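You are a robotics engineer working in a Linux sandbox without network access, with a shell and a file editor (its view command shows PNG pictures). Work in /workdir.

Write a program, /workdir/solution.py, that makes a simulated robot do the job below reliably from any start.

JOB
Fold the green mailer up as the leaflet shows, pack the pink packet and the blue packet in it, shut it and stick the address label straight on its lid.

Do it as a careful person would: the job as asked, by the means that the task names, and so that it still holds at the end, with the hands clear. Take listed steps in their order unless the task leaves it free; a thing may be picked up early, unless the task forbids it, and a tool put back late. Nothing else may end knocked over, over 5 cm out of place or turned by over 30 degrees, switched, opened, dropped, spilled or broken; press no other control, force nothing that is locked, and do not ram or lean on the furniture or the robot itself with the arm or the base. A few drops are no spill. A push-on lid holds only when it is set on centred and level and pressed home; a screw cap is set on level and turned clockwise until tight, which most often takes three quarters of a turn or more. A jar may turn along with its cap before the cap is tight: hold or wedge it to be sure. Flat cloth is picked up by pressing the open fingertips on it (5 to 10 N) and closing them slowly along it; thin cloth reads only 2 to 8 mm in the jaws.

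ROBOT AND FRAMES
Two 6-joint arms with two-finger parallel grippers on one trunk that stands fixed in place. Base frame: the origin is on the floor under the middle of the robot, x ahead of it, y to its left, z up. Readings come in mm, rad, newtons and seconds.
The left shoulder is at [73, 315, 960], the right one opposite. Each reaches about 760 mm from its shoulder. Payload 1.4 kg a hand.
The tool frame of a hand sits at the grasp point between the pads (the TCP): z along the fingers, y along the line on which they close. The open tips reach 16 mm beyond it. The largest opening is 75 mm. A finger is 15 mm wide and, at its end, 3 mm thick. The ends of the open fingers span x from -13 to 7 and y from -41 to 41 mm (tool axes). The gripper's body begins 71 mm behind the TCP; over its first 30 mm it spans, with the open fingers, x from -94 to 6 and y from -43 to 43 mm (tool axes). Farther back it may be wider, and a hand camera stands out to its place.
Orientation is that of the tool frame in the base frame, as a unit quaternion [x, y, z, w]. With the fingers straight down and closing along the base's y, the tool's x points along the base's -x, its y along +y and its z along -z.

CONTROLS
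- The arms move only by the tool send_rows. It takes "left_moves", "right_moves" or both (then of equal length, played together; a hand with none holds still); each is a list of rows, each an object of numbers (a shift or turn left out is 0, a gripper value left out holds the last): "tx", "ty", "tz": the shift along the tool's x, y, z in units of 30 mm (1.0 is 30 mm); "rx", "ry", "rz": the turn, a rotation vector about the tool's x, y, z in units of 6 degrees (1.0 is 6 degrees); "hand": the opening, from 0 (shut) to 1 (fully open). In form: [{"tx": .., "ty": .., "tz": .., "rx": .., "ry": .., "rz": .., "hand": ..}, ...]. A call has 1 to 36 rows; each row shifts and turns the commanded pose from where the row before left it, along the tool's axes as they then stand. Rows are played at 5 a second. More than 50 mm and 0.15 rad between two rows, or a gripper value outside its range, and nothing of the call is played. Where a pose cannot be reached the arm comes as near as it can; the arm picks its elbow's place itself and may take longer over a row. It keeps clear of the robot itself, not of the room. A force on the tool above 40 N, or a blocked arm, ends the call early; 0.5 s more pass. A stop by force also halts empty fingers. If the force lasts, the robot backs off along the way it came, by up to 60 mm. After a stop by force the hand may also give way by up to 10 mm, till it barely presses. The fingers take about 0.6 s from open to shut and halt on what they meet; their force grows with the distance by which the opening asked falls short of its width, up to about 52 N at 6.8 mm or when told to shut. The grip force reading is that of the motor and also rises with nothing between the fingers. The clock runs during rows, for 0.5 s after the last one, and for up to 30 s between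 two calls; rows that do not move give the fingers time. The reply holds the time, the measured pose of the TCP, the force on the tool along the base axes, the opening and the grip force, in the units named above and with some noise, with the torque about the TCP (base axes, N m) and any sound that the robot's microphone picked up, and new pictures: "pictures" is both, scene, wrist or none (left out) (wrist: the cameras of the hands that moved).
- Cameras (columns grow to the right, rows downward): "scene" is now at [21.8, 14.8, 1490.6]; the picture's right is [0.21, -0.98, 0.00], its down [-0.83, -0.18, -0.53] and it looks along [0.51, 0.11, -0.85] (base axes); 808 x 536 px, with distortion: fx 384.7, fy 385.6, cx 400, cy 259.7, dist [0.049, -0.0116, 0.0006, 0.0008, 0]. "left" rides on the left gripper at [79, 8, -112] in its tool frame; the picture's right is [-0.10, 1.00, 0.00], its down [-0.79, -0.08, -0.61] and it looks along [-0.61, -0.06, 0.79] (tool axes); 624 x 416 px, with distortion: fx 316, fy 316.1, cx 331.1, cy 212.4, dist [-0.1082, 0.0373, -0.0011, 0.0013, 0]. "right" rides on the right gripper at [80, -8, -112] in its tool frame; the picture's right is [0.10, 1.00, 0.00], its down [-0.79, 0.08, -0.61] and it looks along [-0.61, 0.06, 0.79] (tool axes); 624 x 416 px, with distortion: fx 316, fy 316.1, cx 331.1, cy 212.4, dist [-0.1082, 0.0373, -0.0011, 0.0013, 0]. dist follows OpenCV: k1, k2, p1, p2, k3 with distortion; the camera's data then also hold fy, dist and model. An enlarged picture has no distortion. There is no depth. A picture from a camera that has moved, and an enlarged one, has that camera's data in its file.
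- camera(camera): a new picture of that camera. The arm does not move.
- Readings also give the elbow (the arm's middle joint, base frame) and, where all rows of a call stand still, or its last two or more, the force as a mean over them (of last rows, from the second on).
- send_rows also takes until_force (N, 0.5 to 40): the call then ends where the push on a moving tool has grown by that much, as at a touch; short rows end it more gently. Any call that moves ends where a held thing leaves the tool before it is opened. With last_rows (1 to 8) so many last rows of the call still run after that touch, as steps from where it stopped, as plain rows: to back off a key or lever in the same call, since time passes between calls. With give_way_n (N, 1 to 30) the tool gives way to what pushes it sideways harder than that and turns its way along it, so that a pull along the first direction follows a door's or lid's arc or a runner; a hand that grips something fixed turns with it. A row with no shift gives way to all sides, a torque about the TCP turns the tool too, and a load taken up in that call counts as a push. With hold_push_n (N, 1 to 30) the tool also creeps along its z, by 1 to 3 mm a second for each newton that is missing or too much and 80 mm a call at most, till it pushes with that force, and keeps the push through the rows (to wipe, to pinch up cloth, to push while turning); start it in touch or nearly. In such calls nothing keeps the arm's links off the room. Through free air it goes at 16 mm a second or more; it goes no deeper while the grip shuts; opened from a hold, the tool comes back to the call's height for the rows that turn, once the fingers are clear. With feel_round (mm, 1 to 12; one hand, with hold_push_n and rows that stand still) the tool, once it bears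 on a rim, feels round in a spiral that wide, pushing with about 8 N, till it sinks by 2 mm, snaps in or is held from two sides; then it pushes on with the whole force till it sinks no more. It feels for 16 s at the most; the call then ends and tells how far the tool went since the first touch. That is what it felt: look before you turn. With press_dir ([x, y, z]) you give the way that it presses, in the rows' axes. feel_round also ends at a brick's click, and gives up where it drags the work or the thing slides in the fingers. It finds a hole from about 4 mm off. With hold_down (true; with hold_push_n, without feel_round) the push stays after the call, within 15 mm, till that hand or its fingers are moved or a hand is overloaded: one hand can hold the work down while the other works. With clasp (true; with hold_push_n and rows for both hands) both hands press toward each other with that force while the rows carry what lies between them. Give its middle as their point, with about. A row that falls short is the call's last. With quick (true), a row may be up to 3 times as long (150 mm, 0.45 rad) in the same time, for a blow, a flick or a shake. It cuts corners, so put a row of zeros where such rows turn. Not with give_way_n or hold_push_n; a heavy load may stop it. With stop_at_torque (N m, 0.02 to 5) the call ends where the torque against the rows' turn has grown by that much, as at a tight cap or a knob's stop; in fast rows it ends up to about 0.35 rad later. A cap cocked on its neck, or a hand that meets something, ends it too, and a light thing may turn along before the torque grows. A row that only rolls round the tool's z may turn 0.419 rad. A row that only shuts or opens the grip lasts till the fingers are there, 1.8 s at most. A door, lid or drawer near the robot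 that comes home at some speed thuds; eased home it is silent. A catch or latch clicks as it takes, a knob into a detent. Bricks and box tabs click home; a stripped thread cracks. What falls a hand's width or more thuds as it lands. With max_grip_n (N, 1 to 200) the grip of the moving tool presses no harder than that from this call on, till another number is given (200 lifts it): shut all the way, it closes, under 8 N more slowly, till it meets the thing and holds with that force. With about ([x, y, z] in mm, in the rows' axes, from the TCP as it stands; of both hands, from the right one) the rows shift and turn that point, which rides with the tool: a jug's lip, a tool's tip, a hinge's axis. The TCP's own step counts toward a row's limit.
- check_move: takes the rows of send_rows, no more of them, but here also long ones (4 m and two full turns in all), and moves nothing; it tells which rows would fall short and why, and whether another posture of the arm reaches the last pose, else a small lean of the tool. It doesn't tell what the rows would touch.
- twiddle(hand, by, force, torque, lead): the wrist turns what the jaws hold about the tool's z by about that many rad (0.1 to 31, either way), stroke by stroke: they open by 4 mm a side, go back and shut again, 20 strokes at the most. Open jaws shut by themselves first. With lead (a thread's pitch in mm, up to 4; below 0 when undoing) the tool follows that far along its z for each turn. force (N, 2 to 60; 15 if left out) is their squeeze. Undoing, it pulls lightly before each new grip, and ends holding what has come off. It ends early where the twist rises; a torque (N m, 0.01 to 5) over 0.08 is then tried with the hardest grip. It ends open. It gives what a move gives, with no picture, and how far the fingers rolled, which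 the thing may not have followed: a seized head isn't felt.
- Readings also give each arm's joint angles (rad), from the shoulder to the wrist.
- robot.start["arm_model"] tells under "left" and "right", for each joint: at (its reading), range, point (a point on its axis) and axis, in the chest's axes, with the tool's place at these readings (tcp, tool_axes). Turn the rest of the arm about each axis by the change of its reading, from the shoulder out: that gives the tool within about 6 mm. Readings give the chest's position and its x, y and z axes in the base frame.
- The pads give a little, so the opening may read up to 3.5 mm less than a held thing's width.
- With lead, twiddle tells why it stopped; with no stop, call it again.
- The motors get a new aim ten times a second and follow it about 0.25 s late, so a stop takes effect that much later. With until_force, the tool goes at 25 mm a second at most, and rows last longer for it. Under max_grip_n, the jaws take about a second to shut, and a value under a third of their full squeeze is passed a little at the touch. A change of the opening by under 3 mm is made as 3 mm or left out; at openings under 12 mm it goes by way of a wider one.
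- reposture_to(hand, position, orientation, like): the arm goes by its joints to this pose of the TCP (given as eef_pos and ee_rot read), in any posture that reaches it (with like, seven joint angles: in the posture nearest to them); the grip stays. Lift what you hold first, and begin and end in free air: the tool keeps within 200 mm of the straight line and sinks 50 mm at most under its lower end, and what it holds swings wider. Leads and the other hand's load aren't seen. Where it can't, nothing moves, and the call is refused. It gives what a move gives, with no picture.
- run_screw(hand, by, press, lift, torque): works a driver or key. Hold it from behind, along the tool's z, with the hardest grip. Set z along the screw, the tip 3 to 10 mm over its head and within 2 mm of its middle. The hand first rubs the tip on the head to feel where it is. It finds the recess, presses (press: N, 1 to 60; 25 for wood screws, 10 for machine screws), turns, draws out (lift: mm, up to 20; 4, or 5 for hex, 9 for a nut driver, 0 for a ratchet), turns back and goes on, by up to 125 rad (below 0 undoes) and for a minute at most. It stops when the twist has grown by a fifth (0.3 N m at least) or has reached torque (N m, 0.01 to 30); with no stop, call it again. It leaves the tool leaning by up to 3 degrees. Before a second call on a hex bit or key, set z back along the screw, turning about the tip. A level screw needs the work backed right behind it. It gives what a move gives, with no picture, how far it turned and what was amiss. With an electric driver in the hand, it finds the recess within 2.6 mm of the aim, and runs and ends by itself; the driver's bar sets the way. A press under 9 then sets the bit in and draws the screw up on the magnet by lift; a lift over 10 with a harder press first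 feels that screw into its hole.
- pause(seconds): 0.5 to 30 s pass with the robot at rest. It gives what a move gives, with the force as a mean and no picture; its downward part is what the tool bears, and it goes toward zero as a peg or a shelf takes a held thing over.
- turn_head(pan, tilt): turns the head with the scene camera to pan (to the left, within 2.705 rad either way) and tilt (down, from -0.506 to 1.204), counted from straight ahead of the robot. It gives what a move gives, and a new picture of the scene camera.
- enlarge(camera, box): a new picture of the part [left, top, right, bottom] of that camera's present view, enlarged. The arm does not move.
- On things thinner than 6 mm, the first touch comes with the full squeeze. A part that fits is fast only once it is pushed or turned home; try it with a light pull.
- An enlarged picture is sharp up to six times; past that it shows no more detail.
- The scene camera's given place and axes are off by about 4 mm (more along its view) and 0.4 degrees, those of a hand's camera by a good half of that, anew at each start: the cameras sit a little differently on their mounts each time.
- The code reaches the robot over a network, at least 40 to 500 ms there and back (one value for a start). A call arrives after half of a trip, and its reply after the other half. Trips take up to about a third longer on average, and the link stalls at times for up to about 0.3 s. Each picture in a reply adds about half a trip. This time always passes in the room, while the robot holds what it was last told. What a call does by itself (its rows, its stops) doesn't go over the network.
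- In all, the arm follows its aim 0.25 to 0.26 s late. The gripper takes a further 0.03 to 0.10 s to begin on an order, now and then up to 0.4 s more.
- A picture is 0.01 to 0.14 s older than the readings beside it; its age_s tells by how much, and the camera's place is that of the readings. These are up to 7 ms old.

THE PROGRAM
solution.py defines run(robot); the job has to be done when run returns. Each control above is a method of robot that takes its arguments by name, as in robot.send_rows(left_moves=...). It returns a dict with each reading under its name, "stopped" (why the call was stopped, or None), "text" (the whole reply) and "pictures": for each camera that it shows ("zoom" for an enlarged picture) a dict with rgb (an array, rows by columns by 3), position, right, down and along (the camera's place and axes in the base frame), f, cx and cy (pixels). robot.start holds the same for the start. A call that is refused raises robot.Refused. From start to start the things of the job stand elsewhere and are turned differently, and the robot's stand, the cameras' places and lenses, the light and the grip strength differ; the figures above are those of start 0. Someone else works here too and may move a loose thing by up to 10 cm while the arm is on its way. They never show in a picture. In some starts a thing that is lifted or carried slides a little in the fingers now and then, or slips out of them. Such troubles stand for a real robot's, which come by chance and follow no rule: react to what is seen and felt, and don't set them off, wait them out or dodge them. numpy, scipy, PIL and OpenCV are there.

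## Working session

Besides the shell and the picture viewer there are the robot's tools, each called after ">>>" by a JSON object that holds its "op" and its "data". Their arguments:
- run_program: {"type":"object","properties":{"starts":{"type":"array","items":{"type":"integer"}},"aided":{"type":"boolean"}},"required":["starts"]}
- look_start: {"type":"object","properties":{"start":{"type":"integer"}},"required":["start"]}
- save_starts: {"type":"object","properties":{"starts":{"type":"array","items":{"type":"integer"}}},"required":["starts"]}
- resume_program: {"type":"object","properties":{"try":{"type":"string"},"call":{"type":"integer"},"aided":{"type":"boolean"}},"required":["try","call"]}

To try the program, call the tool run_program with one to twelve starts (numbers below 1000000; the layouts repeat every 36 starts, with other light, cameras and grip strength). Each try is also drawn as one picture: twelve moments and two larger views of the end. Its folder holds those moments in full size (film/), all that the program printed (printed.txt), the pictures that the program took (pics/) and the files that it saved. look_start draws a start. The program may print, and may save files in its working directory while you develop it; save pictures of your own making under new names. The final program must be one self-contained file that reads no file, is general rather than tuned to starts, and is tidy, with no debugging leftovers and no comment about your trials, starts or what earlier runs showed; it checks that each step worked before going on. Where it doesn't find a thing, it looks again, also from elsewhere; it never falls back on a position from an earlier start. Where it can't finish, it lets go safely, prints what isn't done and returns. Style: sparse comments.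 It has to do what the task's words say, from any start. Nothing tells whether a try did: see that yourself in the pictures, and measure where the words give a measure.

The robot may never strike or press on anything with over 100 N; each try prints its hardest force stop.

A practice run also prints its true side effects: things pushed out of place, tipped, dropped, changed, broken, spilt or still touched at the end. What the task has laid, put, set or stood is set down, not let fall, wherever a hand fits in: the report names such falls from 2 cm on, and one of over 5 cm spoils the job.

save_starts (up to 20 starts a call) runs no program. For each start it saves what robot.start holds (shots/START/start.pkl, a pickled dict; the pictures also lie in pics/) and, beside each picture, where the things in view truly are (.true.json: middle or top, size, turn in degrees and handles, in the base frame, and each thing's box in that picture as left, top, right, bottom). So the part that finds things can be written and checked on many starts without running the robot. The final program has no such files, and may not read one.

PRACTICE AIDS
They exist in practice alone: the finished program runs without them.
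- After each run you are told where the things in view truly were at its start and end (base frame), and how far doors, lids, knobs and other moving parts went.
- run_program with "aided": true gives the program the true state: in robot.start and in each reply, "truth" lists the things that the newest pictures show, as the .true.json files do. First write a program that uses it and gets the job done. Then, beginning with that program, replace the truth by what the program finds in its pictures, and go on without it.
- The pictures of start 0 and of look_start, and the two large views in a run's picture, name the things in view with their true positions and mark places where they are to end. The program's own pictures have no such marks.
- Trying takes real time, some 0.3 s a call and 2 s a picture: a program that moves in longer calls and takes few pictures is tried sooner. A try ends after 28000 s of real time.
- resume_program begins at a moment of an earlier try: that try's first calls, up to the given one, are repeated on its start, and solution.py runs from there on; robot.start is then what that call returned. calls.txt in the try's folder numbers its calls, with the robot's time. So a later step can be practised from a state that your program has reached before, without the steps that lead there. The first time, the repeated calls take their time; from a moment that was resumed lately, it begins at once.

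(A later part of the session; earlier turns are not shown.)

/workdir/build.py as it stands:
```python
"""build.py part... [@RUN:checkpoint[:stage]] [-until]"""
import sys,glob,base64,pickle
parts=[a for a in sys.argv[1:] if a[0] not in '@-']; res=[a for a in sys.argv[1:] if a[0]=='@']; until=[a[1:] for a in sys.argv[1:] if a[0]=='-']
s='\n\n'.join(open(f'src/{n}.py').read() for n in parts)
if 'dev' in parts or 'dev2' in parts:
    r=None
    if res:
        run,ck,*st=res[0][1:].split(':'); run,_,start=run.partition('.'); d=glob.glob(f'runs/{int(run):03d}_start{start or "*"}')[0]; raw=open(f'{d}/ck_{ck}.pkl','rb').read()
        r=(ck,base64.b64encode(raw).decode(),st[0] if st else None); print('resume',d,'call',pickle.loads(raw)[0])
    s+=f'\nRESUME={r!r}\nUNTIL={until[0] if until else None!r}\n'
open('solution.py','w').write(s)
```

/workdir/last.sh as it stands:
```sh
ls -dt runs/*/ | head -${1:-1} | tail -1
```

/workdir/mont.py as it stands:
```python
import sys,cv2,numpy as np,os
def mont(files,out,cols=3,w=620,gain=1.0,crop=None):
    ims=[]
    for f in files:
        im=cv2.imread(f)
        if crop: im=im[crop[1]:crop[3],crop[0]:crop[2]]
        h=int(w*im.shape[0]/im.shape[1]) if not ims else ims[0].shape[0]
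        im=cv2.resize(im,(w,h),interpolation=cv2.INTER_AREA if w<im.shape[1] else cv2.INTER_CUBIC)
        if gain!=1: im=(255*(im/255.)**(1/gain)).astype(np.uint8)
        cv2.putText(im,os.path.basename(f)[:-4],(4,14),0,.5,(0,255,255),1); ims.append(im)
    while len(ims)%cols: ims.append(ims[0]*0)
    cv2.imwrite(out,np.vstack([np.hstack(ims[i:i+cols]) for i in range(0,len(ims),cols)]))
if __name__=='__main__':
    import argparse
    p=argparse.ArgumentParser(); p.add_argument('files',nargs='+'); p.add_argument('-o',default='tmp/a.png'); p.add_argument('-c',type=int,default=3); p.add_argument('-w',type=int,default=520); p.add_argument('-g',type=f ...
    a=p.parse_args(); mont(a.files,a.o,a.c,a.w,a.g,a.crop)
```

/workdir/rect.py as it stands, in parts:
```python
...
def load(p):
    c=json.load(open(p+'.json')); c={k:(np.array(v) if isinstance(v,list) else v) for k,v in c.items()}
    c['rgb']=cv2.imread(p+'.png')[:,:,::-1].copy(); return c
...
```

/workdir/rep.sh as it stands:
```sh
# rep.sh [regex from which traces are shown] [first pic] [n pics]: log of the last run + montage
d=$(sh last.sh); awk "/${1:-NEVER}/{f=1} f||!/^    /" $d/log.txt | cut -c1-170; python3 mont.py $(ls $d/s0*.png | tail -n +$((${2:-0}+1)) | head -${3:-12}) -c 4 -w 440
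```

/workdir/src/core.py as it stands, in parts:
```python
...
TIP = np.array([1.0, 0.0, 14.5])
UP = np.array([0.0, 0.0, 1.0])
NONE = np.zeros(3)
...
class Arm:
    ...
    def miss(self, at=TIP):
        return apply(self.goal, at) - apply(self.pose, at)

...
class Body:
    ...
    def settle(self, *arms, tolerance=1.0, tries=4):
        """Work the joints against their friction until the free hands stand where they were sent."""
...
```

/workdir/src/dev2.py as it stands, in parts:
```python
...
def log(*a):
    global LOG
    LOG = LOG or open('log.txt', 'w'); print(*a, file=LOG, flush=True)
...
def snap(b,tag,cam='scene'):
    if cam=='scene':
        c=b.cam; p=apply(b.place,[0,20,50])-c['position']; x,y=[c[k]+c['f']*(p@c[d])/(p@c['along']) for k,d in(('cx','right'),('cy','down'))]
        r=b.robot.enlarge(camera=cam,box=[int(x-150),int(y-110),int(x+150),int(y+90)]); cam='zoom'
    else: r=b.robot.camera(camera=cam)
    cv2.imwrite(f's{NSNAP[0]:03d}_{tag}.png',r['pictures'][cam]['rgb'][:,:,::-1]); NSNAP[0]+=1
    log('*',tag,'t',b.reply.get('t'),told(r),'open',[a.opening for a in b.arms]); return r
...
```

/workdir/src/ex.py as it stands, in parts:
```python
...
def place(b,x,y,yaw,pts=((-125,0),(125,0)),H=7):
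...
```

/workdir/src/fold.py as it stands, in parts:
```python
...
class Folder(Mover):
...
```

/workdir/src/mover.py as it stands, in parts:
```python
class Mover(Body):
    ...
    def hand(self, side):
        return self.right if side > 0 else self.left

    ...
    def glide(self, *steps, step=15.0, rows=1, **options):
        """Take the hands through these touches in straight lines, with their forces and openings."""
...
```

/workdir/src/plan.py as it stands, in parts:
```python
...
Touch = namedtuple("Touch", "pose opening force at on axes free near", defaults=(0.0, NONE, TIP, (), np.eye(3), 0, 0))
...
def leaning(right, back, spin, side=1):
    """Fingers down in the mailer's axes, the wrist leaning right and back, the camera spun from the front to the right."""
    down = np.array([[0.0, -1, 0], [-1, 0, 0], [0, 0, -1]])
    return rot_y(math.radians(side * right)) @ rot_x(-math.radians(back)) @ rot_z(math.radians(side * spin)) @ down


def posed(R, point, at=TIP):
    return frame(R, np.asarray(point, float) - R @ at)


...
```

```bash
cd /workdir
cat > src/x1.py <<'E'
def lock_side(b,side,v,back):
    arm=b.hand(side)
    def S(lean,o,z=26,F=NONE): return Touch(b.place@posed(leaning(lean,back,0,side),[side*90,v,z],TIP-[0,side*max(o,9)/2,0]),o,F)
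    def P(u,z,F=NONE): return Touch(b.place@posed(leaning(0,back,0,side),[side*u,v,z]),0,F)
    def tell(tag):
        log('   grip',b.reply[arm.name+'_grip_force'],'miss',b.place[:3,:3].T@arm.miss(),'F',b.place[:3,:3].T@arm.force,[k for k in b.reply if k[:4] not in('left','righ','ches')]); b.snap(tag,arm.name)
    b.glide({arm:S(0,0,F=-1*UP)},rows=6); tell('squeeze')
    b.glide({arm:S(16,0,F=4*UP)},rows=5); tell('lean16')
    b.glide({arm:S(0,0,F=-1*UP)},rows=4); tell('level')
    b.glide({arm:S(-6,0,F=-5*UP)},rows=4); tell('in')
    b.glide({arm:S(0,0)},{arm:P(85,26)._replace(opening=22)},{arm:P(85,78)._replace(opening=22)},{arm:P(82.5,78)},{arm:P(82.5,72)},rows=3); b.settle(arm); tell('above')
    for f in (8,16,28): b.glide({arm:P(82.5,68,-f*UP)},rows=4); tell('press%d'%f)
    b.glide({arm:P(82.5,75)},rows=4)
Folder.lock_side=lock_side
E
python3 build.py core blank shape plan mover fold dev2 cal25 x1 g1 @52:sideR -rockL && python3 dry.py | cut -c1-150 | tail -1
```

```text
resume runs/052_start25 call 250
== rockL 56 s
```

>>> {"op": "resume_program", "data": {"try": "runs/052_start25", "call": 250, "aided": true}}

```text
start 25: the program ran to its end; ended at 511 s after 53 calls; force stops 0; side effects: none; picture: runs/054_start25/film.png
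truly, at the start (base frame, mm): green mailer middle [390.0, -9.0, 742.0], turned -90.0 degrees; pink packet middle [367.0, 291.0, 749.0], turned -114.0 degrees; green mailer inside top [394.0, -9.0, 743.0], turned -90.0 degrees; blue packet middle [596.0, 221.0, 749.0], turned 99.0 degrees; address label middle [543.0, -362.0, 815.0], turned -86.0 degrees; green mailer right front ear middle [301.0, -120.0, 742.0], turned to -0.0 degrees (shut 90.0, open 0.0); green mailer right outer wall middle [390.0, -129.0, 742.0], turned to 0.0 degrees (shut 90.0, open 0.0); green mailer right wall top middle [390.0, -163.0, 742.0], turned to -0.0 degrees (shut 90.0, open 0.0); green mailer right inner wall middle [390.0, -198.0, 742.0], turned to -0.0 degrees (shut 90.0, open 0.0); green mailer front wall middle [300.0, -9.0, 742.0], turned to -0.0 degrees (shut 90.0, open 0.0); green mailer left front ear middle [301.0, 102.0, 742.0], turned to 0.0 degrees (shut 90.0, open 0.0); green mailer right back ear middle [479.0, -120.0, 742.0], turned to -0.0 degrees (shut 90.0, open 0.0); green mailer left wall top middle [390.0, 146.0, 742.0], turned to -0.0 degrees (shut 90.0, open 0.0); green mailer left outer wall middle [390.0, 111.0, 742.0], turned to 0.0 degrees (shut 90.0, open 0.0); green mailer left inner wall middle [390.0, 181.0, 742.0], turned to -0.0 degrees (shut 90.0, open 0.0); green mailer back wall middle [481.0, -8.0, 742.0], turned to -0.1 degrees (shut 90.0, open 0.0)
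truly, at the end (base frame, mm): green mailer middle [377.0, 2.0, 741.0], turned -84.0 degrees; pink packet middle [367.0, 291.0, 749.0], turned -114.0 degrees; green mailer inside top [381.0, 2.0, 743.0], turned -84.0 degrees; blue packet middle [595.0, 222.0, 749.0], turned 98.0 degrees; address label middle [543.0, -362.0, 815.0], turned -86.0 degrees; green mailer right wall top middle [386.0, -83.0, 804.0], turned to 93.6 degrees (shut 90.0, open 0.0); green mailer front wall middle [317.0, -5.0, 773.0], turned to 88.1 degrees (shut 90.0, open 0.0); green mailer back wall middle [436.0, 8.0, 773.0], turned to 88.0 degrees (shut 90.0, open 0.0); green mailer left front ear middle [333.0, 84.0, 773.0], turned to 84.7 degrees (shut 90.0, open 0.0); green mailer left back ear middle [401.0, 92.0, 773.0], turned to 84.1 degrees (shut 90.0, open 0.0); green mailer lid middle [467.0, 12.0, 854.0], turned to -29.0 degrees (shut 90.0, open 0.0); green mailer right lid wing middle [478.0, -88.0, 855.0], turned to 1.3 degrees (shut 90.0, open 0.0); green mailer right inner wall middle [386.0, -79.0, 773.0], turned to 85.7 degrees (shut 90.0, open 0.0); green mailer right outer wall middle [387.0, -86.0, 773.0], turned to 89.6 degrees (shut 90.0, open 0.0); green mailer right front ear middle [353.0, -87.0, 773.0], turned to 89.5 degrees (shut 90.0, open 0.0); green mailer right back ear middle [420.0, -79.0, 773.0], turned to 89.5 degrees (shut 90.0, open 0.0)
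truly, parts that move: green mailer right front ear turns from 90 (shut) to 0 (open) degrees: -0 at the start, -0 to 90 on the way, 89.5 at the end; green mailer right outer wall turns from 90 (shut) to 0 (open) degrees: 0 at the start, 0 to 90.4 on the way, 89.6 at the end; green mailer right wall top turns from 90 (shut) to 0 (open) degrees: -0 at the start, -0 to 95.8 on the way, 93.6 at the end; green mailer right inner wall turns from 90 (shut) to 0 (open) degrees: -0 at the start, -0 to 107.8 on the way, 85.7 at the end; green mailer front wall turns from 90 (shut) to 0 (open) degrees: -0 at the start, -0 to 90.4 on the way, 88.1 at the end; green mailer left front ear turns from 90 (shut) to 0 (open) degrees: 0 at the start, 0 to 84.8 on the way, 84.7 at the end; green mailer right back ear turns from 90 (shut) to 0 (open) degrees: -0 at the start, -0 to 97.5 on the way, 89.5 at the end; green mailer left wall top turns from 90 (shut) to 0 (open) degrees: -0 at the start, -0 to 0.1 on the way, 0.1 at the end
```

```bash
cd /workdir && sh rep.sh "rolled" 4 12
```

```text
plan roll a side wall [ -5.5 -20.7  19.7  35.5   2.8  89.5] {'right fingers': (11, 0), 'hands': (11, 4)} 0.4s
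* look t 456.6 green [376, 2, 741] -83 tilt 0 Lbe=84 Lfe=85 Rbe=84 Rfe=84 Ro=24 back=82 front=90 lid=-29 open [0.0, 0.0]
* up t 472.6 green [377, 2, 741] -83 tilt 0 Lbe=84 Lfe=85 Rbe=90 Rfe=90 Ri=9 Ro=90 Rt=11 back=82 front=88 open [0.0, 69.7]
* over t 480.9 green [377, 2, 741] -83 tilt 0 Lbe=84 Lfe=85 Rbe=92 Rfe=89 Ri=9 Ro=87 Rt=85 back=83 front=88 open [0.0, 66.9]
* rolled t 486.8 green [377, 2, 741] -83 tilt 0 Lbe=84 Lfe=85 Rbe=89 Rfe=89 Ri=51 Ro=89 Rt=96 back=85 front=88 open [0.0, 37.8]
   grip 54.5 miss [ 5.4  5.  -3.7] F [ 4.  -4.3  5.7] ['stopped', 'text', 't', 'head pan, tilt', 'truth', 'pictures']
* squeeze t 489.1 green [377, 2, 741] -83 tilt 0 Lbe=84 Lfe=85 Rbe=89 Rfe=90 Ri=67 Ro=89 Rt=95 back=86 front=88 open [0.0, 19.6]
   grip 54.7 miss [ 1.1  3.6 -4. ] F [-7.2  1.6  1.2] ['stopped', 'text', 't', 'head pan, tilt', 'truth', 'pictures']
* lean16 t 491.4 green [377, 2, 741] -84 tilt 0 Lbe=84 Lfe=85 Rbe=89 Rfe=90 Ri=100 Ro=89 Rt=72 back=86 front=88 open [0.0, 15.1]
   grip 54.7 miss [-0.4  4.4 -4.9] F [ 0.  -2.9  3.7] ['stopped', 'text', 't', 'head pan, tilt', 'truth', 'pictures']
* level t 493.6 green [377, 2, 741] -84 tilt 0 Lbe=84 Lfe=85 Rbe=90 Rfe=90 Ri=108 Ro=90 Rt=72 back=86 front=87 open [0.0, 8.4]
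   grip 55.0 miss [ 1.3  4.8 -5.1] F [ 6.2 -2.8 11.7] ['stopped', 'text', 't', 'head pan, tilt', 'truth', 'pictures']
* in t 495.3 green [377, 2, 741] -84 tilt 0 Lbe=84 Lfe=85 Rbe=90 Rfe=90 Ri=104 Ro=90 Rt=76 back=86 front=87 open [0.0, 9.2]
   grip 42.1 miss [-0.4 -0.7 -0.5] F [-0.6 -0.7  0.9] ['stopped', 'text', 't', 'head pan, tilt', 'truth', 'pictures']
* above t 499.6 green [377, 2, 741] -84 tilt 0 Lbe=84 Lfe=85 Rbe=90 Rfe=90 Ri=102 Ro=90 Rt=78 back=86 front=87 open [0.0, 0.0]
!! 501.2 heard: click, click
   grip 42.1 miss [-0.5  1.8 -0.7] F [-0.8  0.8  9.4] ['stopped', 'text', 't', 'head pan, tilt', 'heard', 'truth', 'pictures']
* press8 t 501.2 green [377, 2, 741] -84 tilt 0 Lbe=84 Lfe=85 Rbe=90 Rfe=90 Ri=98 Ro=90 Rt=81 back=88 front=88 open [0.0, 0.0]
   grip 42.9 miss [0.6 2.6 0.8] F [ 1.   0.6 16.7] ['stopped', 'text', 't', 'head pan, tilt', 'truth', 'pictures']
* press16 t 502.9 green [377, 2, 741] -84 tilt 0 Lbe=84 Lfe=85 Rbe=90 Rfe=90 Ri=91 Ro=90 Rt=88 back=88 front=88 open [0.0, 0.0]
   grip 42.3 miss [1.1 6.  7.4] F [-2.1  2.8 26.2] ['stopped', 'text', 't', 'head pan, tilt', 'truth', 'pictures']
* press28 t 504.5 green [377, 2, 741] -84 tilt 0 Lbe=84 Lfe=85 Rbe=90 Rfe=90 Ri=86 Ro=90 Rt=95 back=88 front=88 open [0.0, 0.0]
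* left t 508.2 green [377, 2, 741] -84 tilt 0 Lbe=84 Lfe=85 Rbe=90 Rfe=90 Ri=86 Ro=90 Rt=94 back=88 front=88 open [0.0, 24.9]
== ck rockL call 303 t 510.7 real 105
```

```bash
cd /workdir
python3 - <<'E'
import json
d=json.load(open('shots/25/pics/000_scene.true.json'))
d=d if isinstance(d,list) else d.get('things',d)
for t in d:
    if not t['name'].startswith('green mailer ') or 'inside' in t['name'] or t['name'].endswith('lid') or 'tuck' in t['name']: print(t)
E
```

```text
{'name': 'green mailer', 'centre': [390.0, -9.0, 742.0], 'size': [176.0, 118.0, 3.0], 'yaw': -90.0, 'tilt': 0, 'foot_top_z': [740.0, 743.0], 'box': [354, 268, 437, 320]}
{'name': 'pink packet', 'centre': [367.0, 291.0, 749.0], 'size': [82.0, 50.0, 18.0], 'yaw': -114.0, 'tilt': 0, 'foot_top_z': [740.0, 758.0], 'box': [231, 294, 279, 326]}
{'name': 'green mailer inside', 'top': [394.0, -9.0, 743.0], 'size': [132.0, 91.0], 'yaw': -90.0}
{'name': 'blue packet', 'centre': [596.0, 221.0, 749.0], 'size': [82.0, 50.0, 18.0], 'yaw': 99.0, 'tilt': 0, 'foot_top_z': [740.0, 758.0], 'box': [304, 223, 312, 230]}
{'name': 'address label', 'centre': [543.0, -362.0, 815.0], 'size': [100.0, 92.0, 0.0], 'yaw': -86.0, 'tilt': 0, 'foot_top_z': [814.0, 816.0], 'box': [519, 195, 575, 230]}
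```

View /workdir/start0/pics/000_scene.png

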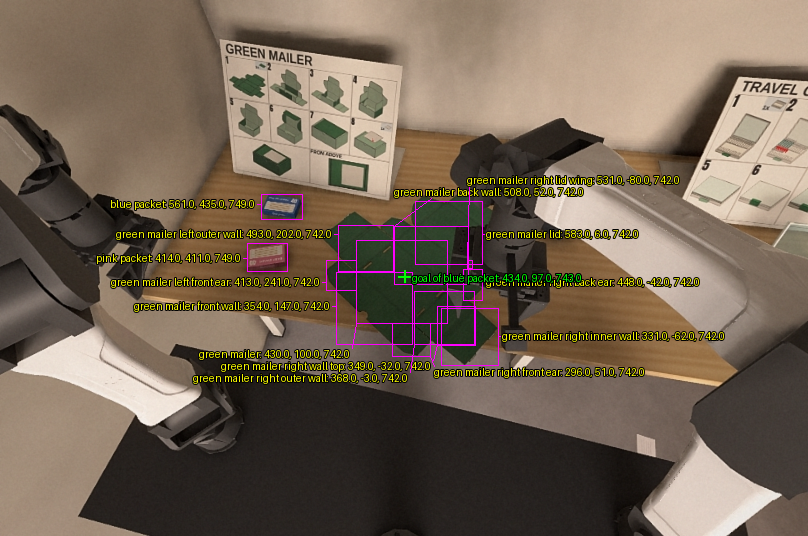

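```bash
cd /workdir && ls && wc -l src/*.py
```

```text
build.py
calib0.py
calib1.py
calib2.py
calib3.py
calib4.py
calib5.py
dry.py
fit25.py
gen_cal.py
kin.py
last.sh
mont.py
pics
rect.py
rep.sh
runs
shots
solution.py
src
start0
stiff.py
summ.py
tmp
   80 src/blank.py
    5 src/cal25.py
  366 src/core.py
   74 src/dev.py
   77 src/dev2.py
   15 src/e1.py
   44 src/e10.py
   23 src/e11.py
   52 src/e12.py
   20 src/e2.py
   22 src/e3.py
   29 src/e4.py
   57 src/e5.py
   13 src/e6.py
   35 src/e7.py
   18 src/e8.py
   23 src/e9.py
   82 src/ex.py
   14 src/f1.py
  243 src/fold.py
   16 src/g1.py
  120 src/mover.py
   91 src/plan.py
   58 src/shape.py
   39 src/t0.py
   14 src/x1.py
 1630 total
```

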